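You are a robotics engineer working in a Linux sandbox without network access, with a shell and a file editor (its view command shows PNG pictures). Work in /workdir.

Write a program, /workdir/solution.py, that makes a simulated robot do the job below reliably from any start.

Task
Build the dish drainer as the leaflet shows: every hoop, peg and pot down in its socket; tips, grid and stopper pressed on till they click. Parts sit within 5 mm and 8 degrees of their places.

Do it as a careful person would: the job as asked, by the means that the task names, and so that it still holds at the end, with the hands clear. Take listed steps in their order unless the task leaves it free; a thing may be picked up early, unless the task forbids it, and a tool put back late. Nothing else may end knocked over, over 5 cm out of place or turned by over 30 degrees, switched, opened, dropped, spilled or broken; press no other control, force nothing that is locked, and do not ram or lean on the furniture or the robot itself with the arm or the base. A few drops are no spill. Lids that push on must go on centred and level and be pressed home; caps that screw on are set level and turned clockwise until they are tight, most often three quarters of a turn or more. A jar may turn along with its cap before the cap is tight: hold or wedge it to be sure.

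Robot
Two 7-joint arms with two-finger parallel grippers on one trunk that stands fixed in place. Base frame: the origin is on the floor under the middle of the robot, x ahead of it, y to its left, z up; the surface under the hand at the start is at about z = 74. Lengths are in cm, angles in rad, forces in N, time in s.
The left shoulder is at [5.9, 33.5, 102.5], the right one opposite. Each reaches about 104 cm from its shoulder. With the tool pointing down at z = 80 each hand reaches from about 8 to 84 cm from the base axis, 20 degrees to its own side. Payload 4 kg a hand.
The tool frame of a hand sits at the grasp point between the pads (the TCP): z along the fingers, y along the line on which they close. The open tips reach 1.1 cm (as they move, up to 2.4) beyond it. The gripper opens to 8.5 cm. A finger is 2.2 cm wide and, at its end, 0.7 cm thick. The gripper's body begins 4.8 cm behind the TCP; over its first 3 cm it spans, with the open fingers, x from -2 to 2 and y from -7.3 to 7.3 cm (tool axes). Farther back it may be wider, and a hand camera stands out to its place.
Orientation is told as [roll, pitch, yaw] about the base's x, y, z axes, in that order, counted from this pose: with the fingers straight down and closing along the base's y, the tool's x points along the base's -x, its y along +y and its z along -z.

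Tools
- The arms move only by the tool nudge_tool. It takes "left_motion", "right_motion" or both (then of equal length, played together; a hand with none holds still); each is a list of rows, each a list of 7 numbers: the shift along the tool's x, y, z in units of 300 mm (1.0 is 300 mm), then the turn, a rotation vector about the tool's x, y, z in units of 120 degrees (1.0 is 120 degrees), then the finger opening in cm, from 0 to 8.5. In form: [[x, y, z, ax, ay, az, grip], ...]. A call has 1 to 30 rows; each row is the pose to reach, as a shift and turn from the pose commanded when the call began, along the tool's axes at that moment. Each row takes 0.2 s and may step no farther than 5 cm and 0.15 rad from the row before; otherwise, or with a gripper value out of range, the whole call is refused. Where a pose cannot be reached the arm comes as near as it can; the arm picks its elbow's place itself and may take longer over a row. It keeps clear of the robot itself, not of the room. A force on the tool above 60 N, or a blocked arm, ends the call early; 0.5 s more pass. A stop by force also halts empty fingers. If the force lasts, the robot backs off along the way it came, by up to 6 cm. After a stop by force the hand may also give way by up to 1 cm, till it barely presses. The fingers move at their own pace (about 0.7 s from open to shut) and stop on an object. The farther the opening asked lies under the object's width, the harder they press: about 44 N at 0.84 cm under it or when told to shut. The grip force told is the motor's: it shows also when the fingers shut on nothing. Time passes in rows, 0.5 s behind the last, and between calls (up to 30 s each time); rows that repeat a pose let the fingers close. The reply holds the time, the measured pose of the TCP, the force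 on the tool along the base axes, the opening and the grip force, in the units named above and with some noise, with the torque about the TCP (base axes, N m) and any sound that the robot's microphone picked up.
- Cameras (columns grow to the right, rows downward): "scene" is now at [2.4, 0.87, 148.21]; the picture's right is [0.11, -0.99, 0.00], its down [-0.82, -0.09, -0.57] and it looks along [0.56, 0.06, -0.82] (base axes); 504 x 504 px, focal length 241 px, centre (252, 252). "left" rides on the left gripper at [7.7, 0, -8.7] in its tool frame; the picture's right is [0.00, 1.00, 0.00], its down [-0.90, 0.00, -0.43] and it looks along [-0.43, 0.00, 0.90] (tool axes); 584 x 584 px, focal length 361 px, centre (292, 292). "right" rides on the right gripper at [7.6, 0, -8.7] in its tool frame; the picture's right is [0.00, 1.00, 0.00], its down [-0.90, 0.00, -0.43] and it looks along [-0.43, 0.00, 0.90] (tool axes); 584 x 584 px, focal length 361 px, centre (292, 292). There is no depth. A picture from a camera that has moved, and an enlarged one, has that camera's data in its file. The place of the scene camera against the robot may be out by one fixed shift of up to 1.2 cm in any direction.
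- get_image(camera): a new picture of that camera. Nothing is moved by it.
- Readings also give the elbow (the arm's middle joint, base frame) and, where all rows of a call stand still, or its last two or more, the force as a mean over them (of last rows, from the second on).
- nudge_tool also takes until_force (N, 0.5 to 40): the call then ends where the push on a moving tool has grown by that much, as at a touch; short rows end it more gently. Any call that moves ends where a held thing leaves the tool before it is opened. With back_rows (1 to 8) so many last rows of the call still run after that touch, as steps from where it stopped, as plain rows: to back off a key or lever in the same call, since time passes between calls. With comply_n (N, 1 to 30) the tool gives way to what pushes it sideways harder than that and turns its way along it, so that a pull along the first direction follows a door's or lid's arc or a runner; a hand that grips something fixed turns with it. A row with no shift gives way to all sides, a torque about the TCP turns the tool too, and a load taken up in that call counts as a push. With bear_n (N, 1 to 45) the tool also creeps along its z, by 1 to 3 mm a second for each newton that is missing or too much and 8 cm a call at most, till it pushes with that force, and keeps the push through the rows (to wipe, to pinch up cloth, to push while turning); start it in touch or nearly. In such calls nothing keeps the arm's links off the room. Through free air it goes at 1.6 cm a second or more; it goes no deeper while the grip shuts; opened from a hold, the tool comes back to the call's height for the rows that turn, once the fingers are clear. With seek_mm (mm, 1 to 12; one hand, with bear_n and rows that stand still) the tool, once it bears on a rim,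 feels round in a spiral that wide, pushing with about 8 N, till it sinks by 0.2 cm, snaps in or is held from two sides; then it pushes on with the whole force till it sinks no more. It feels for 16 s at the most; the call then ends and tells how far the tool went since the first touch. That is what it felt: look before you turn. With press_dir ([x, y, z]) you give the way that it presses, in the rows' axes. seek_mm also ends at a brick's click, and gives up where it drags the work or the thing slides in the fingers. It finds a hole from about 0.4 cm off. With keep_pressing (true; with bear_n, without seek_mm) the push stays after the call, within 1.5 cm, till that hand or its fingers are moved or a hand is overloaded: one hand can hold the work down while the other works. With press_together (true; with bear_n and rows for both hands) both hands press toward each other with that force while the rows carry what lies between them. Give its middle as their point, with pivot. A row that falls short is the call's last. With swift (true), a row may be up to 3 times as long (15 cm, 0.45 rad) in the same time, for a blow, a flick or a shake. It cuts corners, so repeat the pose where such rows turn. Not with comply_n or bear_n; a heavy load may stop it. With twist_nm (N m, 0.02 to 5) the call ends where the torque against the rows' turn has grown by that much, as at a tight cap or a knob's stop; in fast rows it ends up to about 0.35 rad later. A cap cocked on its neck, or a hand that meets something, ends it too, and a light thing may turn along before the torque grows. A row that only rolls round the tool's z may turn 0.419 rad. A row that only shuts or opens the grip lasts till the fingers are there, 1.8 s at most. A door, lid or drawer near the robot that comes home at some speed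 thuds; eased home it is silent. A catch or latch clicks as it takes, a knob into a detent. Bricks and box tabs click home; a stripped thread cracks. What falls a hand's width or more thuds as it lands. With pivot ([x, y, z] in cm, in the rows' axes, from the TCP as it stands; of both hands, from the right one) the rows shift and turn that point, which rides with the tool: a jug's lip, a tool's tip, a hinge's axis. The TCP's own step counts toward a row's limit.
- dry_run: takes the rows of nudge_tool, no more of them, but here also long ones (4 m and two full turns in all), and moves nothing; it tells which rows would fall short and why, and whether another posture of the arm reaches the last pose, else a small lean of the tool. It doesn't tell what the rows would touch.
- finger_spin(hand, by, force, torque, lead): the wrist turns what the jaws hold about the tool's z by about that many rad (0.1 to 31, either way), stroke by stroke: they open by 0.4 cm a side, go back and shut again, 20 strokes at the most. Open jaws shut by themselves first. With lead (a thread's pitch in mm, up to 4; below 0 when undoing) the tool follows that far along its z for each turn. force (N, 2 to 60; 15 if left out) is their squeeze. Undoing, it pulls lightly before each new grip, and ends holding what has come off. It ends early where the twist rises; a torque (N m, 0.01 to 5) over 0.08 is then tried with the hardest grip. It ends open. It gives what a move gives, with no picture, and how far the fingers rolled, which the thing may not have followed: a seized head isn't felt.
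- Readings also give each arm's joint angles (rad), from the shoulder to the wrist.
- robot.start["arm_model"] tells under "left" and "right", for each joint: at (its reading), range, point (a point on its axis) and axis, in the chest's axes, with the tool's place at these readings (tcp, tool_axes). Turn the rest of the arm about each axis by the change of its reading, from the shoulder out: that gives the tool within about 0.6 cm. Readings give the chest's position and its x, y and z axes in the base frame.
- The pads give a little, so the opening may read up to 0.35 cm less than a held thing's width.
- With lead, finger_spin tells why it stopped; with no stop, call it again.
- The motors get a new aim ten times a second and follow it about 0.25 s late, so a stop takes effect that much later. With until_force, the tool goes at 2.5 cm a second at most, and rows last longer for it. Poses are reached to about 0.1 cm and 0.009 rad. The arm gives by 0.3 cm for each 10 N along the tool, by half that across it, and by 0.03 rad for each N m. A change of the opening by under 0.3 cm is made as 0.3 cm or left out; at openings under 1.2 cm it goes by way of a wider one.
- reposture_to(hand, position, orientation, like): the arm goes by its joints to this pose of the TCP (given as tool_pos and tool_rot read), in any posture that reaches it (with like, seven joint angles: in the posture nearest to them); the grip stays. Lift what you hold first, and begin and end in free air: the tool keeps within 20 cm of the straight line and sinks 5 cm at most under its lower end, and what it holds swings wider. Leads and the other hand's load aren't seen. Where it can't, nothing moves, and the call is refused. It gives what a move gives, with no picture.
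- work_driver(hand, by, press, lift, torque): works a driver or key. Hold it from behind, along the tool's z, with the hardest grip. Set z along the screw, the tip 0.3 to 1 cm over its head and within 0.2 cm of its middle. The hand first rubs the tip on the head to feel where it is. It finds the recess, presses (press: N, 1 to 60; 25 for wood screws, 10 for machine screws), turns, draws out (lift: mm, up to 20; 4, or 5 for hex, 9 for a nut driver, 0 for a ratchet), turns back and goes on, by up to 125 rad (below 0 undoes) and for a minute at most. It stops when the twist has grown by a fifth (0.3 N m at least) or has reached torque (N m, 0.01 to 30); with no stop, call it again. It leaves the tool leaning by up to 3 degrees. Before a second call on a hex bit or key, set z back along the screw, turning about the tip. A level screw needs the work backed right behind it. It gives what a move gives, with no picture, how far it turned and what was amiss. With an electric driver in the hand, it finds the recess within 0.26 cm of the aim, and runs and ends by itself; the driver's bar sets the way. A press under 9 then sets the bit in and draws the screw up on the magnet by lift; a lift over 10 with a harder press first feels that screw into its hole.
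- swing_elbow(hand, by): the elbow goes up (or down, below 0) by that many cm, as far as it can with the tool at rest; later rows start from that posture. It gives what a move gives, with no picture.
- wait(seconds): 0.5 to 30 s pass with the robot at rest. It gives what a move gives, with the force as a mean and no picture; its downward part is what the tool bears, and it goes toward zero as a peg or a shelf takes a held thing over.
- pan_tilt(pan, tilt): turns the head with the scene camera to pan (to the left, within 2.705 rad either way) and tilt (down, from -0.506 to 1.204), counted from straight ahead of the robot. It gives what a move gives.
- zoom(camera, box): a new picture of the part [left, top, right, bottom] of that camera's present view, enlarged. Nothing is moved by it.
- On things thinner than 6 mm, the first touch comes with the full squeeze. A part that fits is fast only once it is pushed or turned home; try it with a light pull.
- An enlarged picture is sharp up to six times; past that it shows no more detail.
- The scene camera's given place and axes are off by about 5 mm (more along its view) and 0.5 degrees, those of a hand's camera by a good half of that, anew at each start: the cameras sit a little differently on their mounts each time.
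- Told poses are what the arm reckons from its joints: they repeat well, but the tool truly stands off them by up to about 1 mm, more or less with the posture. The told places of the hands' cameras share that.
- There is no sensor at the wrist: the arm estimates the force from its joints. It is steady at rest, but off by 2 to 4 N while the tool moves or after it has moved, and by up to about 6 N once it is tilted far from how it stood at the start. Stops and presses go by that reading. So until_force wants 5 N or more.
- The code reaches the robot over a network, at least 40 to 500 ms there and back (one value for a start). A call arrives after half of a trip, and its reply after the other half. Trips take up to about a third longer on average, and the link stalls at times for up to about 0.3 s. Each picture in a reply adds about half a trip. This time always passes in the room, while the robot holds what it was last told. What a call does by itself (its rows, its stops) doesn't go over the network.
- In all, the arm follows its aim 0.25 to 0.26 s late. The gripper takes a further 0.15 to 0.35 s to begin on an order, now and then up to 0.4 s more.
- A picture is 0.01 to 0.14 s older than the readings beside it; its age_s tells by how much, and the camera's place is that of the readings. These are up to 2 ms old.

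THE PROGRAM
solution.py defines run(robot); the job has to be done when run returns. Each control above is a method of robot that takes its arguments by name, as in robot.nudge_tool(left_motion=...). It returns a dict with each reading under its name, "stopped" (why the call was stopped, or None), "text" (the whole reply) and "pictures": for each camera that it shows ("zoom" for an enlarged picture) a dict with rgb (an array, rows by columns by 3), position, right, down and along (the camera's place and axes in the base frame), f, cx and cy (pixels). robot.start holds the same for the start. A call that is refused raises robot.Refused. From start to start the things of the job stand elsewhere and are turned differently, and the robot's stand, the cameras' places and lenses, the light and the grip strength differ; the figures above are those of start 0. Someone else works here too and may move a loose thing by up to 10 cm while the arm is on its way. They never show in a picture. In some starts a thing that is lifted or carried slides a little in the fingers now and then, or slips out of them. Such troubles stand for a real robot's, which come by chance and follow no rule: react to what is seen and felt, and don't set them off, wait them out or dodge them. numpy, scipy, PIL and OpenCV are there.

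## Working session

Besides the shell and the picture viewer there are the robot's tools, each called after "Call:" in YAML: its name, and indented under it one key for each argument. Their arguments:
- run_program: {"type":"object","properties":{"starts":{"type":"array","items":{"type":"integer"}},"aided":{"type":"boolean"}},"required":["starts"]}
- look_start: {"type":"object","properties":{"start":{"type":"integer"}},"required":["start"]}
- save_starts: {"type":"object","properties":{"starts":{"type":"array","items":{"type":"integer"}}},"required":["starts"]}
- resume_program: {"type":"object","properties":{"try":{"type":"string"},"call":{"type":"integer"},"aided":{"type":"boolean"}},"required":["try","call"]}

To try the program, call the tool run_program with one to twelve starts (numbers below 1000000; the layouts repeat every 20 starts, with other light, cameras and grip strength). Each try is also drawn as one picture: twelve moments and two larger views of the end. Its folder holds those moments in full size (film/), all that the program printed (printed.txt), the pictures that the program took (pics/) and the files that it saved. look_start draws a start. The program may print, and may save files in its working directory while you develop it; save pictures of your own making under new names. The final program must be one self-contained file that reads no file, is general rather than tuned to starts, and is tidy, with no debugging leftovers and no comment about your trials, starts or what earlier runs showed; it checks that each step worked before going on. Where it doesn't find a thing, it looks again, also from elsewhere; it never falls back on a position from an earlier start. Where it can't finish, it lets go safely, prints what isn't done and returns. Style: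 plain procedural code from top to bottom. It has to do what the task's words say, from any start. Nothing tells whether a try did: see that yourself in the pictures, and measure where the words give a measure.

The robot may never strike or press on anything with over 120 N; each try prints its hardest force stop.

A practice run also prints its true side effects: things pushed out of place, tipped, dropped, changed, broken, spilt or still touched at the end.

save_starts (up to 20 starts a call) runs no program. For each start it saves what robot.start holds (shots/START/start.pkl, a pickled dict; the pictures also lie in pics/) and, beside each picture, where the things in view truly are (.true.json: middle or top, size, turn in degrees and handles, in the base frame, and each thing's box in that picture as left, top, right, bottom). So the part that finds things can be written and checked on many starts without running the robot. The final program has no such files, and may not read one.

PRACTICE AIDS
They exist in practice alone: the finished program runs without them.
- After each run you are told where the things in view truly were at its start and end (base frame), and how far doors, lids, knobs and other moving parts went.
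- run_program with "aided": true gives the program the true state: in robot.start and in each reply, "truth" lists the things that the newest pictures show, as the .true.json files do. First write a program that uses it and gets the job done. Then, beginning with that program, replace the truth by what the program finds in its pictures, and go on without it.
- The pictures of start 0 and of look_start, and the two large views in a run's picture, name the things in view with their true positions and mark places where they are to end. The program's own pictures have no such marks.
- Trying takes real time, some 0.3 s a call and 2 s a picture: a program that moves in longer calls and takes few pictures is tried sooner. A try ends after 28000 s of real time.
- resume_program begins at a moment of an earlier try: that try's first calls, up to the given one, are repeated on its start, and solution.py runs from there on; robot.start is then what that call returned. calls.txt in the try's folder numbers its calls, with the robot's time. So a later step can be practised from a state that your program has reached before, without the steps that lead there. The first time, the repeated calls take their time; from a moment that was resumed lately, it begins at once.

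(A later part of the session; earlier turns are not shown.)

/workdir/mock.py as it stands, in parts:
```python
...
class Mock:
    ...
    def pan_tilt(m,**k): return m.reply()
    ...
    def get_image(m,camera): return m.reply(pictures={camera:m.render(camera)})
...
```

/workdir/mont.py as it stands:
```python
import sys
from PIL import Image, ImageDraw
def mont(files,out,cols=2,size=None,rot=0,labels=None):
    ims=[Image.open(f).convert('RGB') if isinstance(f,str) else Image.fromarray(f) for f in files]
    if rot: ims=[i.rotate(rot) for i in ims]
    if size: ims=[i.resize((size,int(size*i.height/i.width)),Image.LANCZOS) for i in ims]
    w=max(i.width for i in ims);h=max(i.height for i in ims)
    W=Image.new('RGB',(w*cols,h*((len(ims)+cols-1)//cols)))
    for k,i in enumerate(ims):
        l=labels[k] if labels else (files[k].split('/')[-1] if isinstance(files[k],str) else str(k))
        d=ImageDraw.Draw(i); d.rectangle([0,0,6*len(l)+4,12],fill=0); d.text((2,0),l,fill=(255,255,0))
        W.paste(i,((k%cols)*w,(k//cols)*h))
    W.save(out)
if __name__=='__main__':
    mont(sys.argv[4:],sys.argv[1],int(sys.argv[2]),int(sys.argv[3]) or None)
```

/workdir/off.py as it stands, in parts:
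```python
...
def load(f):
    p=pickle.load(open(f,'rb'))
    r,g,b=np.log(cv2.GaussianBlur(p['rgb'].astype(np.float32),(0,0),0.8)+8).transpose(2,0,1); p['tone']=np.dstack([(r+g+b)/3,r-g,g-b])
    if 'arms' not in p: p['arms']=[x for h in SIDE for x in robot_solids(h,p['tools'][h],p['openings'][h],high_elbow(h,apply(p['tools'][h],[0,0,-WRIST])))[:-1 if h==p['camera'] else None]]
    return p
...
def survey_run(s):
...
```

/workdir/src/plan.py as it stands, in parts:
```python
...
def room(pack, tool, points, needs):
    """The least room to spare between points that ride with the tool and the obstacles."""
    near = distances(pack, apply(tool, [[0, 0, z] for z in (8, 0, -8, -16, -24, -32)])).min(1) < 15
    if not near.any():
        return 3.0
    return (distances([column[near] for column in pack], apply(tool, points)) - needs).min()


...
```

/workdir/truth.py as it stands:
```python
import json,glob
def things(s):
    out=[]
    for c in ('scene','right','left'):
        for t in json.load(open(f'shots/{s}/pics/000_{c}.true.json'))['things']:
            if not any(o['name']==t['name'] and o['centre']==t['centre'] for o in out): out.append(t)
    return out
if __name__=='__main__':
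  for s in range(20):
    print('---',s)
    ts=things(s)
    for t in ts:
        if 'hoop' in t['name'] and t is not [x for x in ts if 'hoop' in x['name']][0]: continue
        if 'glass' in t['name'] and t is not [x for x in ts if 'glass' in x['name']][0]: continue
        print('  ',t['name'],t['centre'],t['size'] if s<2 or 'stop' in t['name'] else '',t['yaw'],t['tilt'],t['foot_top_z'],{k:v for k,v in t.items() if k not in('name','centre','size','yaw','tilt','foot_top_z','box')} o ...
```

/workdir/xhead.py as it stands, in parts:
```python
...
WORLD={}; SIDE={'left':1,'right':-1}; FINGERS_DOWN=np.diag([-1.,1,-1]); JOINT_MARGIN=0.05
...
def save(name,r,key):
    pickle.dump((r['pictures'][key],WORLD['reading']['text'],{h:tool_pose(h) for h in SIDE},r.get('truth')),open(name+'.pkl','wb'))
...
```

Call:
run_program:
  starts: [0,1,2,3,5,6,9,14,17,18]
  aided: true

```text
start 0: the program ran to its end; ended at 981 s after 541 calls; force stops 0; side effects: none; picture: runs/014_start0/film.png
truly, at the start (base frame, cm): drainer base middle [50.9, 11.0, 75.3], turned -90.0 degrees; tall hoop middle [42.8, 49.5, 80.6], turned -90.0 degrees; tall hoop middle [57.8, 49.6, 80.6], turned -90.0 degrees; tall hoop middle [42.9, 42.0, 80.6], turned -90.0 degrees; low hoop middle [57.9, 42.1, 78.9], turned -90.0 degrees; low hoop middle [42.9, 34.5, 78.9], turned -90.0 degrees; low hoop middle [57.9, 34.6, 78.9], turned -90.0 degrees; glass peg middle [37.8, -24.8, 80.2], turned -92.0 degrees; glass peg middle [44.0, -25.1, 80.2], turned -92.0 degrees; glass peg middle [50.1, -25.3, 80.2], turned -92.0 degrees; cutlery pot middle [71.5, -33.3, 76.7], turned -102.0 degrees; brush pot middle [53.6, -15.4, 78.1], turned 29.0 degrees; peg tip middle [62.3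, -14.1, 75.7], turned -178.0 degrees; peg tip middle [37.3, -16.4, 75.7], turned -103.0 degrees; peg tip middle [33.6, -32.0, 75.7], turned -97.0 degrees; cutlery grid middle [31.3, -37.5, 75.0], turned 90.0 degrees
truly, at the end (base frame, cm): drainer base middle [50.9, 11.0, 75.3], turned -90.0 degrees; tall hoop middle [54.8, 17.8, 80.5], turned -90.0 degrees; tall hoop middle [54.8, 21.3, 80.5], turned -90.0 degrees; tall hoop middle [54.8, 24.8, 80.5], turned -89.0 degrees; low hoop middle [54.8, 14.3, 78.8], turned -89.0 degrees; low hoop middle [55.0, 7.3, 78.8], turned -90.0 degrees; low hoop middle [54.9, 10.8, 78.8], turned -90.0 degrees; glass peg middle [37.8, -24.7, 80.2], turned -93.0 degrees; glass peg middle [43.7, -24.7, 80.2], turned -92.0 degrees; glass peg middle [43.0, 23.4, 80.1], turned -44.0 degrees; cutlery pot middle [57.8, -0.7, 79.6], turned 26.0 degrees; brush pot middle [49.8, -0.6, 78.0], turned 41.0 degrees; peg tip middle [43.0, 23.4, 85.6], turned -160.0 degrees; peg tip middle [37.4, -16.2, 75.7], turned -104.0 degrees; peg tip middle [33.7, -31.9, 75.7], turned -98.0 degrees; cutlery grid middle [57.8, -0.7, 84.3], turned 19.0 degrees
Not done: peg 2
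Not done: peg 3
Not done: tip 2
Not done: tip 3

start 1: the program ran to its end; ended at 574 s after 417 calls; force stops 0; side effects: none; picture: runs/014_start1/film.png
truly, at the start (base frame, cm): drainer base middle [36.9, 3.4, 75.3], turned -86.0 degrees; tall hoop middle [30.6, 45.4, 80.6], turned -88.0 degrees; tall hoop middle [45.6, 45.8, 80.6], turned -88.0 degrees; tall hoop middle [30.8, 37.9, 80.6], turned -88.0 degrees; low hoop middle [45.8, 38.3, 78.9], turned -88.0 degrees; low hoop middle [31.0, 30.4, 78.9], turned -88.0 degrees; low hoop middle [46.0, 30.8, 78.9], turned -88.0 degrees; glass peg middle [27.0, -29.5, 80.2], turned -90.0 degrees; glass peg middle [33.2, -29.5, 80.2], turned -90.0 degrees; glass peg middle [39.4, -29.5, 80.2], turned -90.0 degrees; cutlery pot middle [60.5, -31.6, 76.7], turned 87.0 degrees; brush pot middle [41.4, -21.5, 78.1], turned -63.0 degrees; peg tip middle [21.3, -20.5, 74.9], turned 59.0 degrees; peg tip middle [46.4, -36.1, 75.7], turned 79.0 degrees; peg tip middle [19.5, -25.7, 74.9], turned -133.0 degrees; cutlery grid middle [33.1, -39.8, 75.4], turned 26.0 degrees
truly, at the end (base frame, cm): drainer base middle [36.9, 3.4, 75.3], turned -86.0 degrees; tall hoop middle [40.2, 13.9, 80.5], turned -86.0 degrees; tall hoop middle [40.4, 10.4, 80.5], turned -86.0 degrees; tall hoop middle [40.0, 17.4, 80.5], turned -86.0 degrees; low hoop middle [41.0, 3.4, 78.8], turned -86.0 degrees; low hoop middle [40.7, 6.9, 78.8], turned -86.0 degrees; low hoop middle [41.2, -0.1, 78.8], turned -86.0 degrees; glass peg middle [29.3, 0.4, 80.1], turned -89.0 degrees; glass peg middle [28.8, 7.8, 80.1], turned -179.0 degrees; glass peg middle [28.3, 15.4, 80.1], turned -36.0 degrees; cutlery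 pot middle [44.5, -7.7, 79.6], turned 138.0 degrees; brush pot middle [36.4, -8.3, 78.0], turned -65.0 degrees; peg tip middle [29.3, 0.4, 85.6], turned 42.0 degrees; peg tip middle [28.3, 15.4, 85.6], turned 152.0 degrees; peg tip middle [28.8, 7.8, 85.6], turned 177.0 degrees; cutlery grid middle [44.5, -7.7, 84.3], turned 68.0 degrees

start 2: the program ran to its end; ended at 887 s after 580 calls; force stops 1, the hardest at 60 N; side effects: none; picture: runs/014_start2/film.png
truly, at the start (base frame, cm): drainer base middle [36.3, 1.0, 75.3], turned -177.0 degrees; tall hoop middle [31.1, 45.5, 80.6], turned -93.0 degrees; tall hoop middle [46.1, 44.8, 80.6], turned -93.0 degrees; tall hoop middle [30.8, 38.0, 80.6], turned -93.0 degrees; low hoop middle [45.8, 37.3, 78.9], turned -93.0 degrees; low hoop middle [30.4, 30.5, 78.9], turned -93.0 degrees; low hoop middle [45.4, 29.8, 78.9], turned -93.0 degrees; glass peg middle [27.6, -27.9, 80.2], turned -96.0 degrees; glass peg middle [33.8, -28.6, 80.2], turned -96.0 degrees; glass peg middle [40.0, -29.3, 80.2], turned -96.0 degrees; cutlery pot middle [56.2, -42.0, 79.3], turned 165.0 degrees; brush pot middle [35.4, -17.1, 78.1], turned 87.0 degrees; peg tip middle [22.6, -23.3, 75.3], turned -126.0 degrees; peg tip middle [34.0, -25.1, 75.7], turned 84.0 degrees; peg tip middle [44.3, -29.6, 75.7], turned 158.0 degrees; cutlery grid middle [54.3, -30.0, 75.4], turned 20.0 degrees
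truly, at the end (base frame, cm): drainer base middle [36.3, 1.0, 75.3], turned -177.0 degrees; tall hoop middle [46.8, -2.5, 80.5], turned -177.0 degrees; tall hoop middle [43.3, -2.7, 80.5], turned -177.0 degrees; tall hoop middle [50.3, -2.3, 80.5], turned -177.0 degrees; low hoop middle [32.8, -3.2, 78.8], turned -177.0 degrees; low hoop middle [39.8, -2.9, 78.8], turned -177.0 degrees; low hoop middle [36.3, -3.0, 78.8], turned -177.0 degrees; glass peg middle [33.3, 8.6, 80.1], turned -142.0 degrees; glass peg middle [48.4, 9.4, 80.1], turned -156.0 degrees; glass peg middle [40.9, 9.0, 80.1], turned -54.0 degrees; cutlery pot middle [25.0, -6.4, 79.6], turned -174.0 degrees; brush pot middle [24.5, 1.6, 78.0], turned 78.0 degrees; peg tip middle [33.3, 8.6, 85.6], turned -145.0 degrees; peg tip middle [48.4, 9.4, 85.6], turned 13.0 degrees; peg tip middle [40.9, 9.0, 85.6], turned -158.0 degrees; cutlery grid middle [25.0, -6.4, 84.3], turned 64.0 degrees
Not done: stopper 1

start 3: the program ran to its end; ended at 1215 s after 908 calls; force stops 0; side effects: none; picture: runs/014_start3/film.png
truly, at the start (base frame, cm): drainer base middle [48.3, 1.7, 75.3], turned 173.0 degrees; tall hoop middle [41.3, 38.8, 80.6], turned -94.0 degrees; tall hoop middle [56.2, 37.7, 80.6], turned -94.0 degrees; tall hoop middle [40.7, 31.3, 80.6], turned -94.0 degrees; low hoop middle [55.7, 30.2, 78.9], turned -94.0 degrees; low hoop middle [40.1, 23.8, 78.9], turned -94.0 degrees; low hoop middle [55.1, 22.7, 78.9], turned -94.0 degrees; glass peg middle [35.4, -26.9, 80.2], turned -95.0 degrees; glass peg middle [41.6, -27.4, 80.2], turned -95.0 degrees; glass peg middle [47.8, -27.9, 80.2], turned -95.0 degrees; cutlery pot middle [56.1, -30.1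, 79.7], turned -94.0 degrees; brush pot middle [60.9, -19.8, 78.1], turned 176.0 degrees; peg tip middle [43.7, -16.4, 75.7], turned 9.0 degrees; peg tip middle [47.6, -21.8, 75.7], turned 72.0 degrees; peg tip middle [63.5, -44.9, 75.0], turned -177.0 degrees; cutlery grid middle [45.6, -39.3, 75.4], turned 81.0 degrees
truly, at the end (base frame, cm): drainer base middle [48.3, 1.8, 75.3], turned 173.0 degrees; tall hoop middle [49.8, -55.8, 74.6], turned -11.0 degrees; tall hoop middle [58.1, -3.5, 80.5], turned 173.0 degrees; tall hoop middle [61.5, -3.9, 80.5], turned -7.0 degrees; low hoop middle [51.1, -2.6, 78.8], turned 173.0 degrees; low hoop middle [47.6, -2.2, 78.8], turned 173.0 degrees; low hoop middle [44.2, -1.8, 78.8], turned 173.0 degrees; glass peg middle [46.8, 9.8, 80.1], turned 179.0 degrees; glass peg middle [54.2, 8.9, 80.1], turned -63.0 degrees; glass peg middle [61.7, 7.9, 80.1], turned -68.0 degrees; cutlery pot middle [35.8, -3.5, 79.6], turned -53.0 degrees; brush pot middle [49.8, -54.7, 77.8], turned 123.0 degrees; peg tip middle [54.2, 8.9, 85.6], turned 26.0 degrees; peg tip middle [61.7, 7.9, 85.6], turned 142.0 degrees; peg tip middle [46.8, 9.8, 85.6], turned -110.0 degrees; cutlery grid middle [35.8, -3.5, 84.3], turned 129.0 degrees
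Not done: tall hoop 3
Not done: brush pot 1

start 5: the program ran to its end; ended at 1542 s after 1006 calls; force stops 0; side effects: pressed on towel rail with the arm or base; picture: runs/014_start5/film.png
truly, at the start (base frame, cm): drainer base middle [61.7, 9.1, 75.3], turned -96.0 degrees; tall hoop middle [51.0, 49.4, 80.6], turned -89.0 degrees; tall hoop middle [66.0, 49.7, 80.6], turned -89.0 degrees; tall hoop middle [51.1, 41.9, 80.6], turned -89.0 degrees; low hoop middle [66.1, 42.2, 78.9], turned -89.0 degrees; low hoop middle [51.3, 34.4, 78.9], turned -89.0 degrees; low hoop middle [66.3, 34.7, 78.9], turned -89.0 degrees; glass peg middle [46.7, -24.7, 80.2], turned -87.0 degrees; glass peg middle [52.8, -24.4, 80.2], turned -87.0 degrees; glass peg middle [59.0, -24.0, 80.2], turned -87.0 degrees; cutlery pot middle [69.9, -34.0, 79.7], turned 142.0 degrees; brush pot middle [66.0, -17.3, 78.1], turned 115.0 degrees; peg tip middle [47.6, -12.9, 75.7], turned 84.0 degrees; peg tip middle [44.2, -17.8, 75.7], turned -120.0 degrees; peg tip middle [76.6, -13.1, 74.9], turned 98.0 degrees; cutlery grid middle [56.0, -37.2, 75.2], turned -111.0 degrees
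truly, at the end (base frame, cm): drainer base middle [61.7, 9.1, 75.3], turned -96.0 degrees; tall hoop middle [66.5, 15.8, 80.5], turned -96.0 degrees; tall hoop middle [67.2, 22.4, 80.5], turned -96.0 degrees; tall hoop middle [66.8, 19.0, 80.5], turned -96.0 degrees; low hoop middle [66.1, 12.0, 78.8], turned -96.0 degrees; low hoop middle [65.4, 5.0, 78.8], turned -96.0 degrees; low hoop middle [65.7, 8.5, 78.8], turned -96.0 degrees; glass peg middle [53.7, 7.4, 80.1], turned -63.0 degrees; glass peg middle [55.3, 22.3, 80.1], turned -44.0 degrees; glass peg middle [54.5, 14.9, 80.1], turned -43.0 degrees; cutlery pot middle [67.3, -3.3, 79.6], turned -176.0 degrees; brush pot middle [59.3, -2.4, 78.0], turned 91.0 degrees; peg tip middle [55.3, 22.3, 85.6], turned -51.0 degrees; peg tip middle [53.7, 7.4, 85.6], turned -10.0 degrees; peg tip middle [54.5, 14.9, 85.6], turned 22.0 degrees; cutlery grid middle [56.5, -37.8, 75.1], turned -109.0 degrees
Not done: stopper 1
Not done: grid 1

start 6: the program ran to its end; ended at 621 s after 461 calls; force stops 0; side effects: none; picture: runs/014_start6/film.png
truly, at the start (base frame, cm): drainer base middle [48.1, 7.4, 75.3], turned 2.0 degrees; tall hoop middle [42.2, 43.4, 80.6], turned -89.0 degrees; tall hoop middle [57.2, 43.6, 80.6], turned -89.0 degrees; tall hoop middle [42.3, 35.9, 80.6], turned -89.0 degrees; low hoop middle [57.3, 36.1, 78.9], turned -89.0 degrees; low hoop middle [42.4, 28.4, 78.9], turned -89.0 degrees; low hoop middle [57.4, 28.6, 78.9], turned -89.0 degrees; glass peg middle [37.4, -25.8, 80.2], turned -87.0 degrees; glass peg middle [43.6, -25.4, 80.2], turned -87.0 degrees; glass peg middle [49.8, -25.1, 80.2], turned -87.0 degrees; cutlery pot middle [56.3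, -32.9, 79.7], turned -170.0 degrees; brush pot middle [58.5, -13.9, 78.1], turned 162.0 degrees; peg tip middle [39.1, -29.1, 75.7], turned 3.0 degrees; peg tip middle [35.6, -35.1, 75.7], turned -42.0 degrees; peg tip middle [47.3, -14.9, 75.7], turned 64.0 degrees; cutlery grid middle [46.9, -37.8, 75.3], turned 3.0 degrees
truly, at the end (base frame, cm): drainer base middle [48.1, 7.4, 75.3], turned 2.0 degrees; tall hoop middle [34.2, 10.9, 80.5], turned -178.0 degrees; tall hoop middle [41.2, 11.2, 80.5], turned -178.0 degrees; tall hoop middle [37.7, 11.0, 80.5], turned -178.0 degrees; low hoop middle [44.7, 11.3, 78.8], turned -178.0 degrees; low hoop middle [48.2, 11.3, 78.8], turned -178.0 degrees; low hoop middle [51.7, 11.5, 78.8], turned -178.0 degrees; glass peg middle [50.9, -0.4, 80.1], turned -60.0 degrees; glass peg middle [43.4, -0.6, 80.1], turned -51.0 degrees; glass peg middle [35.9, -0.9, 80.1], turned -46.0 degrees; cutlery pot middle [56.3, -32.9, 79.7], turned -170.0 degrees; brush pot middle [60.0, 6.6, 78.0], turned 180.0 degrees; peg tip middle [35.9, -0.9, 85.6], turned 45.0 degrees; peg tip middle [50.9, -0.4, 85.6], turned -42.0 degrees; peg tip middle [43.4, -0.6, 85.6], turned 81.0 degrees; cutlery grid middle [46.9, -37.8, 75.3], turned 3.0 degrees
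Not done: cutlery pot 1
Not done: grid 1

start 9: the program ran to its end; ended at 762 s after 444 calls; force stops 0; side effects: none; picture: runs/014_start9/film.png
truly, at the start (base frame, cm): drainer base middle [42.5, 14.6, 75.3], turned -90.0 degrees; tall hoop middle [30.1, 52.8, 80.6], turned -87.0 degrees; tall hoop middle [45.1, 53.5, 80.6], turned -87.0 degrees; tall hoop middle [30.5, 45.3, 80.6], turned -87.0 degrees; low hoop middle [45.5, 46.1, 78.9], turned -87.0 degrees; low hoop middle [30.9, 37.8, 78.9], turned -87.0 degrees; low hoop middle [45.8, 38.6, 78.9], turned -87.0 degrees; glass peg middle [27.7, -20.3, 80.2], turned -89.0 degrees; glass peg middle [33.9, -20.1, 80.2], turned -89.0 degrees; glass peg middle [40.1, -20.0, 80.2], turned -89.0 degrees; cutlery pot middle [61.9, -20.1, 76.7], turned -89.0 degrees; brush pot middle [28.8, -11.3, 78.1], turned -57.0 degrees; peg tip middle [28.9, -31.4, 75.7], turned -65.0 degrees; peg tip middle [47.0, -3.8, 75.0], turned 90.0 degrees; peg tip middle [44.2, -17.3, 75.7], turned 149.0 degrees; cutlery grid middle [37.1, -27.6, 75.4], turned -82.0 degrees
truly, at the end (base frame, cm): drainer base middle [42.5, 14.6, 75.3], turned -90.0 degrees; tall hoop middle [46.5, 21.5, 80.5], turned -90.0 degrees; tall hoop middle [46.4, 28.5, 80.5], turned -90.0 degrees; tall hoop middle [46.5, 25.0, 80.5], turned -90.0 degrees; low hoop middle [46.6, 18.0, 78.8], turned -90.0 degrees; low hoop middle [46.6, 11.0, 78.8], turned -89.0 degrees; low hoop middle [46.6, 14.5, 78.8], turned -90.0 degrees; glass peg middle [34.7, 12.1, 80.1], turned -138.0 degrees; glass peg middle [34.7, 19.5, 80.1], turned -66.0 degrees; glass peg middle [34.7, 27.1, 80.1], turned -47.0 degrees; cutlery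 pot middle [49.4, 3.1, 79.6], turned -21.0 degrees; brush pot middle [41.4, 3.0, 78.0], turned -57.0 degrees; peg tip middle [34.7, 12.1, 85.6], turned -102.0 degrees; peg tip middle [34.7, 19.5, 85.6], turned -23.0 degrees; peg tip middle [34.6, 27.1, 85.6], turned -177.0 degrees; cutlery grid middle [49.4, 3.1, 84.3], turned -45.0 degrees

start 14: the program ran to its end; ended at 3727 s after 2397 calls; force stops 0; side effects: none; picture: runs/014_start14/film.png
truly, at the start (base frame, cm): drainer base middle [43.9, 12.9, 75.3], turned -91.0 degrees; tall hoop middle [37.2, 52.4, 80.6], turned -93.0 degrees; tall hoop middle [52.2, 51.5, 80.6], turned -93.0 degrees; tall hoop middle [36.7, 44.9, 80.6], turned -93.0 degrees; low hoop middle [51.7, 44.0, 78.9], turned -93.0 degrees; low hoop middle [36.3, 37.4, 78.9], turned -93.0 degrees; low hoop middle [51.3, 36.5, 78.9], turned -93.0 degrees; glass peg middle [32.0, -19.5, 80.2], turned -90.0 degrees; glass peg middle [38.2, -19.5, 80.2], turned -90.0 degrees; glass peg middle [44.4, -19.5, 80.2], turned -90.0 degrees; cutlery pot middle [61.6, -25.9, 79.3], turned 72.0 degrees; brush pot middle [58.2, -12.4, 78.1], turned 70.0 degrees; peg tip middle [26.4, -30.1, 75.3], turned 84.0 degrees; peg tip middle [28.4, -7.8, 75.7], turned -157.0 degrees; peg tip middle [52.9, -4.8, 75.0], turned 41.0 degrees; cutlery grid middle [43.0, -32.2, 75.2], turned -54.0 degrees
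truly, at the end (base frame, cm): drainer base middle [43.9, 12.9, 75.3], turned -91.0 degrees; tall hoop middle [48.1, 23.1, 80.5], turned -91.0 degrees; tall hoop middle [48.0, 19.7, 80.5], turned -91.0 degrees; tall hoop middle [48.2, 26.7, 80.5], turned -91.0 degrees; low hoop middle [48.0, 16.2, 78.8], turned -91.0 degrees; low hoop middle [47.9, 12.6, 78.8], turned -91.0 degrees; low hoop middle [47.9, 9.2, 78.8], turned -91.0 degrees; glass peg middle [36.1, 10.6, 80.1], turned -75.0 degrees; glass peg middle [48.0, -49.6, 74.7], turned -13.0 degrees; glass peg middle [36.3, 25.5, 80.1], turned -36.0 degrees; cutlery pot middle [50.5, 1.1, 79.6], turned 104.0 degrees; brush pot middle [42.4, 1.3, 78.0], turned 68.0 degrees; peg tip middle [36.3, 18.0, 77.5], turned -122.0 degrees; peg tip middle [36.3, 25.5, 85.6], turned -17.0 degrees; cutlery grid middle [50.5, 1.1, 84.3], turned -8.0 degrees; drain stopper middle [35.2, 1.4, 76.1], turned 155.0 degrees
Not done: tip 2
Not done: tip 3

start 17: the program ran to its end; ended at 647 s after 495 calls; force stops 0; side effects: none; picture: runs/014_start17/film.png
truly, at the start (base frame, cm): drainer base middle [49.6, 0.7, 75.3], turned -95.0 degrees; tall hoop middle [40.8, 43.0, 80.6], turned -89.0 degrees; tall hoop middle [55.8, 43.2, 80.6], turned -89.0 degrees; tall hoop middle [40.9, 35.5, 80.6], turned -89.0 degrees; low hoop middle [55.9, 35.7, 78.9], turned -89.0 degrees; low hoop middle [41.0, 28.0, 78.9], turned -89.0 degrees; low hoop middle [56.0, 28.2, 78.9], turned -89.0 degrees; glass peg middle [36.0, -34.3, 80.2], turned -86.0 degrees; glass peg middle [42.2, -33.9, 80.2], turned -86.0 degrees; glass peg middle [48.3, -33.5, 80.2], turned -86.0 degrees; cutlery pot middle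 [58.9, -26.0, 79.7], turned 64.0 degrees; brush pot middle [42.3, -27.6, 78.1], turned 9.0 degrees; peg tip middle [32.6, -25.6, 75.7], turned -66.0 degrees; peg tip middle [41.5, -18.7, 74.9], turned -37.0 degrees; peg tip middle [60.0, -33.0, 75.7], turned 81.0 degrees; cutlery grid middle [46.7, -40.3, 75.4], turned -10.0 degrees
truly, at the end (base frame, cm): drainer base middle [49.6, 0.7, 75.3], turned -95.0 degrees; tall hoop middle [54.3, 7.1, 80.5], turned -95.0 degrees; tall hoop middle [54.6, 10.6, 80.5], turned -95.0 degrees; tall hoop middle [55.0, 14.1, 80.5], turned -95.0 degrees; low hoop middle [53.9, 3.4, 78.9], turned 85.0 degrees; low hoop middle [53.3, -3.3, 78.8], turned -96.0 degrees; low hoop middle [53.6, 0.2, 78.8], turned -95.0 degrees; glass peg middle [41.6, -1.0, 80.1], turned -108.0 degrees; glass peg middle [42.3, 6.4, 80.1], turned -37.0 degrees; glass peg middle [43.1, 13.9, 80.1], turned -28.0 degrees; cutlery pot middle [55.2, -11.6, 79.6], turned 73.0 degrees; brush pot middle [47.4, -10.8, 78.0], turned 34.0 degrees; peg tip middle [41.6, -1.0, 85.6], turned -76.0 degrees; peg tip middle [42.3, 6.4, 85.6], turned 95.0 degrees; cutlery grid middle [55.2, -11.6, 84.3], turned 23.0 degrees; drain stopper middle [40.0, -10.1, 76.1], turned 22.0 degrees

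start 18: the program ran to its end; ended at 752 s after 457 calls; force stops 0; side effects: none; picture: runs/014_start18/film.png
truly, at the start (base frame, cm): drainer base middle [59.4, 3.9, 75.3], turned 100.0 degrees; tall hoop middle [52.0, 45.7, 80.6], turned -92.0 degrees; tall hoop middle [67.0, 45.2, 80.6], turned -92.0 degrees; tall hoop middle [51.8, 38.2, 80.6], turned -92.0 degrees; low hoop middle [66.8, 37.7, 78.9], turned -92.0 degrees; low hoop middle [51.6, 30.7, 78.9], turned -92.0 degrees; low hoop middle [66.6, 30.2, 78.9], turned -92.0 degrees; glass peg middle [47.0, -29.5, 80.2], turned -90.0 degrees; glass peg middle [53.2, -29.5, 80.2], turned -90.0 degrees; glass peg middle [59.4, -29.5, 80.2], turned -90.0 degrees; cutlery pot middle [60.6, -37.3, 79.7], turned 171.0 degrees; brush pot middle [72.2, -24.4, 78.1], turned -90.0 degrees; peg tip middle [41.3, -20.1, 74.9], turned 53.0 degrees; peg tip middle [41.5, -35.9, 75.3], turned 17.0 degrees; peg tip middle [53.1, -26.1, 75.7], turned 165.0 degrees; cutlery grid middle [48.5, -39.0, 75.4], turned 34.0 degrees
truly, at the end (base frame, cm): drainer base middle [59.4, 3.9, 75.3], turned 100.0 degrees; tall hoop middle [56.6, -3.4, 80.5], turned -80.0 degrees; tall hoop middle [57.2, -6.9, 80.5], turned -81.0 degrees; tall hoop middle [57.8, -10.3, 80.5], turned -80.0 degrees; low hoop middle [56.0, 0.0, 78.8], turned -80.0 degrees; low hoop middle [54.9, 6.9, 78.8], turned -80.0 degrees; low hoop middle [55.5, 3.4, 78.8], turned -80.0 degrees; glass peg middle [66.7, 7.7, 80.1], turned -98.0 degrees; glass peg middle [67.9, 0.3, 80.1], turned -77.0 degrees; glass peg middle [69.1, -7.1, 80.1], turned -93.0 degrees; cutlery pot middle [50.8, 14.4, 79.6], turned -41.0 degrees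; brush pot middle [58.7, 15.7, 78.0], turned -61.0 degrees; peg tip middle [66.7, 7.7, 85.6], turned -131.0 degrees; peg tip middle [67.9, 0.3, 85.6], turned -158.0 degrees; cutlery grid middle [50.8, 14.4, 84.3], turned 64.0 degrees; drain stopper middle [65.9, 16.9, 76.1], turned 123.0 degrees
```

```bash
cd /workdir; python3 sm.py 014 | cut -c1-900
```

```text
014_start0 BAD [(('peg', 1), [-0.1, 7.4, -0.0], 0), (('peg', 2), [-0.1, 14.9, -0.0], 0), (('tip', 1), [-0.1, 7.4, -0.0], 0), (('tip', 2), [-0.1, 14.9, -0.0], 0)] unclicked [] 980.8 201 pictures Not done: peg 2; Not done: peg 3; Not done: tip 2; Not done: tip 3
    None: h | peg1: NOWAY NOWAY NOWAY hh NOWAY h NOWAY h NOWAY NOWAY h NOWAY NOWAY NOWAY NOWAY NOWAY | peg2: NOWAY NOWAY NOWAY NOWAY h NOWAY NOWAY NOWAY NOWAY NOWAY NOWAY NOWAY NOWAY | tip0: det det i | cut0: det LOST[ 57  -38 83] h det i
014_start1 OK 574.0 132 pictures 
    tip1: det det i | cut0: det i | gri0: i noclick prT
014_start2 OK 887.0 230 pictures Not done: stopper 1
    sto0: hhhhhhhhhhhhhhhhhhhhh | peg2: hhhhhhhhh i | tip0: MISS i | tip2: dry det MISS det MISS i | cut0: det det STOP det i | bru0: dry i
014_start3 BAD [(('tall hoop', 2), [3.5, -0.5, 0.1], 0), (('brush pot', 0), [13.0, -59.1, -0.2], 13)] unclicked [] 1214.4 407 pictures Not done: tall hoop 3; Not done: brush pot 1
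    tal0: SND LOST[60 -1 96] hhhhhhhhhhhhhhhhhhhhhh i | tal1: hhhhhhhhhhhhhhhhhhhhhh i | tal2: hhhhhhhhhhhhhhhhhhhhhh | tip2: det det i | bru0: i i i i i i i i hhhhhhhhhhhhhhhhhhhhhh
014_start5 BAD [(('grid', 0), [-10.7, -34.6, -9.2], 11)] unclicked [] 1541.3 389 pictures Not done: stopper 1; Not done: grid 1
    None: hhhhhhhhhhhhhhh | sto0: NOWAY NOWAY NOWAY NOWAY NOWAY NOWAY NOWAY NOWAY NOWAY NOWAY NOWAY NOWAY | peg0: hhh i | peg2: NOWAY hhhh i | tip0: det STOP det STOP STOP det det STOP STOP i i | tip1: det STOP STOP SND STOP STOP h STOP det LOST[ 53 -55 77] h det det STOP STOP det STOP det det STOP i | tip2: det STOP det STOP det STOP det STOP det det STOP det STOP det det i | cut0: hhh i | gri0: hhhhh LOST[ 56 -37 77] hhhhhhhhhhhhhhh | bru0: h i
014_start6 BAD [(('cutlery pot', 0), [-3.3, -47.5, 0.1], 0), (('grid', 0), [-12.7, -52.4, -9.0], 14)] unclicked [] 620.5 187 pictures Not done: cutlery pot 1; Not done: grid 1
    cut0: hhhhhhhhhhhhhhhhhhhhhh
014_start9 OK 760.5 136 pictures 
    peg2: dry i | tip1: det det STOP det i | cut0: det det det STOP STOP i
014_start14 BAD [(('peg', 1), [-0.1, -7.4, -0.0], 0), (('tip', 1), [0.1, 7.5, -0.0], 1), (('tip', 2), [0.2, 7.5, -8.1], 0)] unclicked [] 3726.9 1192 pictures Not done: tip 2; Not done: tip 3
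    tip0: det det det STOP det STOP i | tip1: i i i i i i i det det det det SND det STOP STOP hhhhh det i noclick hhhhhhhhhhhhhhhhhhhhhh i noclick h NOWAY | tip2: hhhhhhhhhhhhhhhhhhhhhh NOWAY hhhhhhhhhhhhhhhhhhhhhh NOWAY hhhhhhhhhhhhhhhhhhhhhh NOWAY hhhhhhhhhhhhhhhhhhhhhh NOWAY hhhhhhhhhhhhhhhhhhhhhh NOWAY hhhhhhhhhhhhhhhhhhhhhh NOWAY hhhhhhhhhhhhhhhhhhhhhh NOWAY hhhhhhhhhhhhhhhhhhhhhh NOWAY hhhhhhhhhhhhhhhhhhhhhh NOWAY hhhhhhhhhhhhhhhhhhhhhh NOWAY hhhhhhhhhhhhhhhhhhhhhh NOWAY hhhhhhhhhhhhhhhhhhhhhh NOWAY | cut0: hh i
014_start17 OK 647.1 151 pictures 
    low0: LOST[55 34 91] h det det det LOST[44 57 77] h det det i | tip1: det det i i
014_start18 OK 751.3 138 pictures 
    sto0: det i | tal0: dry i | tip1: i i | cut0: det det STOP det det det i
```

```bash
cd /workdir && grep -E '^ \.' runs/014_start5/log.txt | grep -E "blocked|above|over" | cut -c1-260 | head -4; grep -c STOP <(python3 sm.py 014_start5); ls runs/014_start5/film; python3 - <<'E'
from PIL import Image
im=Image.open('/workdir/runs/014_start5/film.png'); print(im.size); im.crop((0,600,1280,1000)).save('/workdir/v/m.png')
E
```

```text
 . 619.8 r [ 48.75 -50.76  79.83] e [-0.05 13.32  0.69] [-386.  171.   12.] F [-0.9, -0.1, 1.1] op 2.08 q [-1.47  1.41 -1.42  1.76  0.93  0.96  1.02]  row 11 (right hand): the arm was blocked (upper arm on something ['the right upper arm leant on something, up
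 . 649.4 r [ 49.   -54.06  80.37] e [ 0.02 -0.3   1.43] [-428.  -46.   55.] F [-0.2, -0.4, 1.6] op 2.08 q [-1.57  1.44 -1.41  1.74  0.89  0.89  1.33]  row 17 (right hand): the arm was blocked (upper arm on something ['the right upper arm leant on something, up
 . 651.7 r [ 49.01 -54.99  78.54] e [ 0.01 -0.93  1.58] [-41.   1.  -2.] F [0.2, -0.6, 1.1] op 2.08 q [-1.56  1.44 -1.37  1.75  0.92  0.86  1.34] {'until_force': 9} row 9 (right hand): the arm was blocked (upper arm on something  ['the right upper arm leant on
 . 708.2 r [ 49.44 -57.5   80.  ] e [ 0.38 -1.86  0.89] [-294.  161.    1.] F [-0.8, -1.2, 1.0] op 2.08 q [-1.49  1.44 -1.37  1.5   0.73  1.1   1.3 ]  row 9 (right hand): the arm was blocked (upper arm on something  ['the right upper arm leant on something, up
1
00_0s.png
01_38s.png
02_96s.png
03_141s.png
04_228s.png
05_360s.png
06_554s.png
07_721s.png
08_892s.png
09_1046s.png
10_1292s.png
11_1542s.png
(1280, 1000)
```

View /workdir/v/m.png

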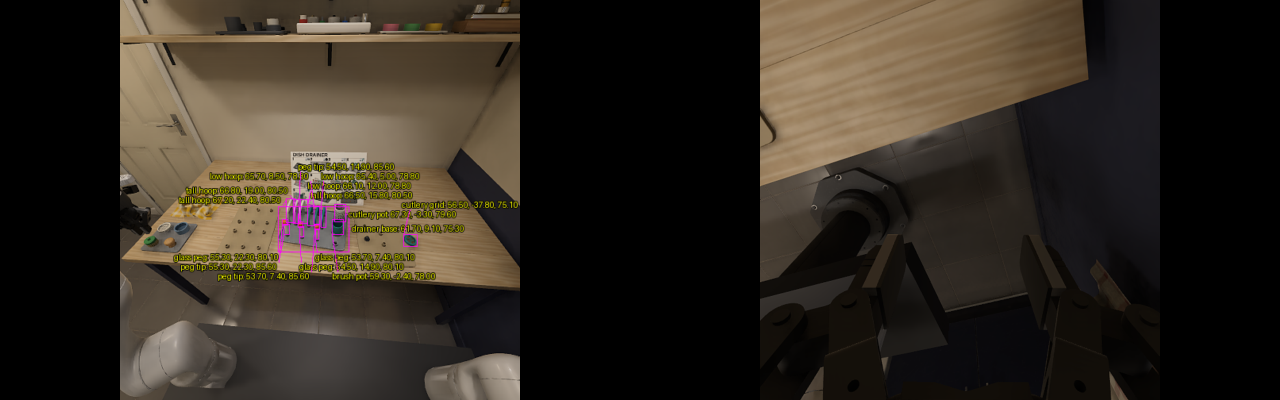

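```bash
cd /workdir && cat > t14.py <<'E'
exec(open('off.py').read())
for s in range(20):
    P,T=survey_run(s); W=pickle.load(open(f'v/world{s}.pkl','rb')); t=W['table'][...,0]>0
    xs=np.flatnonzero(t[:,90]); row=t[xs[0]+12]; ys=np.flatnonzero(row)-90
    print(s,'base',WORLD['base'][:2,3].round(),'x',xs[0],xs[-1],'y',ys[0],ys[-1],end=' | ' if s%2==0 else '\n')
E
python3 t14.py; grep "leant" runs/014_start*/log.txt | cut -c1-22 | sort | uniq -c; cat xhead.py 2>/dev/null | head -20; cat > solution.py <<'E'
import pickle
def run(robot):
    out=[]
    for pan,tilt in ((-1.4,0.75),(1.4,0.75),(-0.6,0.4)):
        robot.pan_tilt(pan=pan,tilt=tilt); r=robot.get_image(camera='scene'); out.append((r['pictures']['scene'],r.get('truth')))
    pickle.dump(out,open('room.pkl','wb'))
E
```

```text
0 base [51. 11.] x 26 99 y -75 87 | 1 base [37.  3.] x 18 99 y -74 87
2 base [36.  1.] x 18 99 y -90 82 | 3 base [48.  2.] x 27 99 y -86 89
4 base [40.  8.] x 18 99 y -70 77 | 5 base [62.  9.] x 36 99 y -82 89
6 base [48.  7.] x 27 99 y -74 89 | 7 base [58.  3.] x 37 99 y -86 89
8 base [48.  5.] x 27 99 y -81 89 | 9 base [43. 15.] x 18 99 y -90 76
10 base [53. -2.] x 27 99 y -90 89 | 11 base [43.  2.] x 18 99 y -73 89
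12 base [53.  2.] x 27 99 y -89 89 | 13 base [58. 10.] x 30 99 y -90 89
14 base [44. 13.] x 22 99 y -71 82 | 15 base [43.  2.] x 23 99 y -71 80
16 base [58.  5.] x 34 99 y -86 89 | 17 base [50.  1.] x 27 99 y -80 89
18 base [59.  4.] x 35 99 y -90 89 | 19 base [43.  6.] x 22 99 y -80 79
     11 runs/014_start14/log.t
      2 runs/014_start18/log.t
      1 runs/014_start2/log.tx
     45 runs/014_start5/log.tx
      7 runs/014_start9/log.tx
import numpy as np, cv2, pickle
from scipy.spatial.transform import Rotation
WORLD={}; SIDE={'left':1,'right':-1}; FINGERS_DOWN=np.diag([-1.,1,-1]); JOINT_MARGIN=0.05
np.set_printoptions(suppress=True,linewidth=200,precision=2)
def trace(hand,goal,r,options):
    t=tool_pose(hand)
    extra=[l for l in r['text'].split('\n') if not l.startswith(('left_','right_','chest','head','time','left joints','right joints'))]
    print(' ',r['time_s'],hand[0],t[:3,3],'err',t[:3,3]-goal[:3,3],(turn_vector(t[:3,:3]@goal[:3,:3].T)*1000).round(),'F',r[hand+'_ft_force'],'op',r[hand+'_opening'],options or '',r['stopped'] or '',extra or '',file=LOG)
    print('     q',r[hand+'_joint angles'],r[hand+'_elbow'],file=LOG); LOG.flush()
LOG=open('log.txt','w')
def say(*a): print(*a,file=LOG); LOG.flush()
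CAM=np.array([[0,-0.9028,-0.4302,7.65],[1,0,0,0],[0,-0.4302,0.9028,-8.7],[0,0,0,1]])
def save(name,r,key):
    pickle.dump((r['pictures'][key],WORLD['reading']['text'],{h:tool_pose(h) for h in SIDE},r.get('truth')),open(name+'.pkl','wb'))
def zoom_on(hand,X,half,name):
    q=apply(inverse(tool_pose(hand)@CAM),X); f=WORLD['robot'].start['pictures'][hand]['f']
    u=292+f*q[0]/q[2]; v=292+f*q[1]/q[2]; h=max(49,min(292,f*half/q[2]))
    u=np.clip(u,h,584-h); v=np.clip(v,h,584-h)
    r=order('zoom',camera=hand,box=[float(u-h),float(v-h),float(u+h),float(v+h)]); save(name,r,'zoom'); return r['pictures']['zoom']
def view_pose(X,dist,R,v=-0.3):
```

Call:
run_program:
  starts: [5,3]
  aided: true

```text
start 5: the program ran to its end; ended at 8 s after 6 calls; force stops 0; side effects: none; picture: runs/015_start5/film.png
truly, at the start (base frame, cm): drainer base middle [61.7, 9.1, 75.3], turned -96.0 degrees; tall hoop middle [51.0, 49.4, 80.6], turned -89.0 degrees; tall hoop middle [66.0, 49.7, 80.6], turned -89.0 degrees; tall hoop middle [51.1, 41.9, 80.6], turned -89.0 degrees; low hoop middle [66.1, 42.2, 78.9], turned -89.0 degrees; low hoop middle [51.3, 34.4, 78.9], turned -89.0 degrees; low hoop middle [66.3, 34.7, 78.9], turned -89.0 degrees; glass peg middle [46.7, -24.7, 80.2], turned -87.0 degrees; glass peg middle [52.8, -24.4, 80.2], turned -87.0 degrees; glass peg middle [59.0, -24.0, 80.2], turned -87.0 degrees; cutlery pot middle [69.9, -34.0, 79.7], turned 142.0 degrees; brush pot middle [66.0, -17.3, 78.1], turned 115.0 degrees; peg tip middle [47.6, -12.9, 75.7], turned 84.0 degrees; peg tip middle [44.2, -17.8, 75.7], turned -120.0 degrees; peg tip middle [76.6, -13.1, 74.9], turned 98.0 degrees; cutlery grid middle [56.0, -37.2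, 75.2], turned -111.0 degrees
truly, at the end (base frame, cm): drainer base middle [61.7, 9.1, 75.3], turned -96.0 degrees; tall hoop middle [51.0, 49.4, 80.6], turned -89.0 degrees; tall hoop middle [66.0, 49.7, 80.6], turned -89.0 degrees; tall hoop middle [51.1, 41.9, 80.6], turned -89.0 degrees; low hoop middle [66.1, 42.2, 78.9], turned -89.0 degrees; low hoop middle [51.3, 34.4, 78.9], turned -89.0 degrees; low hoop middle [66.3, 34.7, 78.9], turned -89.0 degrees; glass peg middle [46.7, -24.7, 80.2], turned -87.0 degrees; glass peg middle [52.8, -24.4, 80.2], turned -87.0 degrees; glass peg middle [59.0, -24.0, 80.2], turned -87.0 degrees; cutlery pot middle [69.9, -34.0, 79.7], turned 142.0 degrees; brush pot middle [66.0, -17.3, 78.1], turned 115.0 degrees; peg tip middle [47.6, -12.9, 75.7], turned 84.0 degrees; peg tip middle [44.2, -17.8, 75.7], turned -120.0 degrees; peg tip middle [76.6, -13.1, 74.9], turned 98.0 degrees; cutlery grid middle [56.0, -37.2, 75.2], turned -111.0 degrees

start 3: the program ran to its end; ended at 8 s after 6 calls; force stops 0; side effects: none; picture: runs/015_start3/film.png
truly, at the start (base frame, cm): drainer base middle [48.3, 1.7, 75.3], turned 173.0 degrees; tall hoop middle [41.3, 38.8, 80.6], turned -94.0 degrees; tall hoop middle [56.2, 37.7, 80.6], turned -94.0 degrees; tall hoop middle [40.7, 31.3, 80.6], turned -94.0 degrees; low hoop middle [55.7, 30.2, 78.9], turned -94.0 degrees; low hoop middle [40.1, 23.8, 78.9], turned -94.0 degrees; low hoop middle [55.1, 22.7, 78.9], turned -94.0 degrees; glass peg middle [35.4, -26.9, 80.2], turned -95.0 degrees; glass peg middle [41.6, -27.4, 80.2], turned -95.0 degrees; glass peg middle [47.8, -27.9, 80.2], turned -95.0 degrees; cutlery pot middle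 [56.1, -30.1, 79.7], turned -94.0 degrees; brush pot middle [60.9, -19.8, 78.1], turned 176.0 degrees; peg tip middle [43.7, -16.4, 75.7], turned 9.0 degrees; peg tip middle [47.6, -21.8, 75.7], turned 72.0 degrees; peg tip middle [63.5, -44.9, 75.0], turned -177.0 degrees; cutlery grid middle [45.6, -39.3, 75.4], turned 81.0 degrees
truly, at the end (base frame, cm): drainer base middle [48.3, 1.7, 75.3], turned 173.0 degrees; tall hoop middle [41.3, 38.8, 80.6], turned -94.0 degrees; tall hoop middle [56.2, 37.7, 80.6], turned -94.0 degrees; tall hoop middle [40.7, 31.3, 80.6], turned -94.0 degrees; low hoop middle [55.7, 30.2, 78.9], turned -94.0 degrees; low hoop middle [40.1, 23.8, 78.9], turned -94.0 degrees; low hoop middle [55.1, 22.7, 78.9], turned -94.0 degrees; glass peg middle [35.4, -26.9, 80.2], turned -95.0 degrees; glass peg middle [41.6, -27.4, 80.2], turned -95.0 degrees; glass peg middle [47.8, -27.9, 80.2], turned -95.0 degrees; cutlery pot middle [56.1, -30.1, 79.7], turned -94.0 degrees; brush pot middle [60.9, -19.8, 78.1], turned 176.0 degrees; peg tip middle [43.7, -16.4, 75.7], turned 9.0 degrees; peg tip middle [47.6, -21.8, 75.7], turned 72.0 degrees; peg tip middle [63.5, -44.9, 75.0], turned -177.0 degrees; cutlery grid middle [45.6, -39.3, 75.4], turned 81.0 degrees
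```

```bash
cd /workdir && python3 - <<'E'
import pickle,numpy as np,cv2
ims=[]
for s in (5,3):
    o=pickle.load(open(f'runs/015_start{s}/room.pkl','rb')); row=[]
    for p,t in o:
        row.append(np.clip(255*(np.asarray(p['rgb'])/255)**.6,0,255).astype(np.uint8))
        print(s,[(x['name'],x['centre'],x['size']) for x in t or [] if not any(k in x['name'] for k in ('hoop','peg','pot','grid','base','stopper'))])
    ims.append(np.hstack(row))
cv2.imwrite('v/m.png',np.vstack(ims)[...,::-1])
E
grep -h "leant" runs/014_start{2,9,14,18}/log.txt | cut -c1-200 | awk 'NR%4==1'
```

```text
5 []
5 []
5 []
3 []
3 []
3 []
 . 756.0 r [ 50.25 -70.38  87.29] e [0.9  4.07 1.39] [-170.  -50.  137.] F [-1.8, -1.1, -0.5] op 6.27 q [-1.32  1.13 -0.93  1.05  0.25  1.33 -1.24]  row 22 (right hand): the arm was blocked (forearm o
 . 649.1 r [ 46.07 -59.79  83.94] e [-0.01 -0.01 -0.06] [-1.  2. -2.] F [0.0, 2.1, -0.3] op 5.2 q [-0.77  0.87  0.35  1.53 -0.88  1.36  2.58] {'until_force': 9}  ['the right wrist leant on something, 
 . 363.6 r [ 49.01 -54.41  77.54] e [-0.03 -0.74  0.91] [-31.  -1.  -4.] F [1.6, -0.9, 1.5] op 2.09 q [-1.35  1.25 -0.65  1.5  -0.35  1.    2.26] {'until_force': 9}  ['the right upper arm leant on som
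 . 395.3 r [ 51.04 -49.16  77.19] e [ 0.04 -0.39  0.5 ] [-16.  -3.  -2.] F [1.9, 0.1, 1.2] op 2.09 q [-1.36  1.24 -0.9   1.71  0.03  0.65  1.93] {'until_force': 9}  ['the right upper arm leant on some
 . 630.6 r [ 51.42 -48.74  78.92] e [ 0.12 -0.96  2.56] [-38.  -6.  -0.] F [2.1, -0.8, 0.6] op 2.09 q [-1.34  1.25 -0.82  1.64 -0.21  0.8   2.11] {'until_force': 9} row 7 (right hand): the arm was blo
 . 552.8 r [ 44.43 -55.8   97.74] e [-0.03 -0.19 -0.11] [-4. -1. -6.] F [-0.2, -1.9, 0.6] op 6.35 q [-0.69  0.23 -0.27  1.89  0.24  0.75  1.46]   ['the right forearm leant on something, up to 13 N']
```

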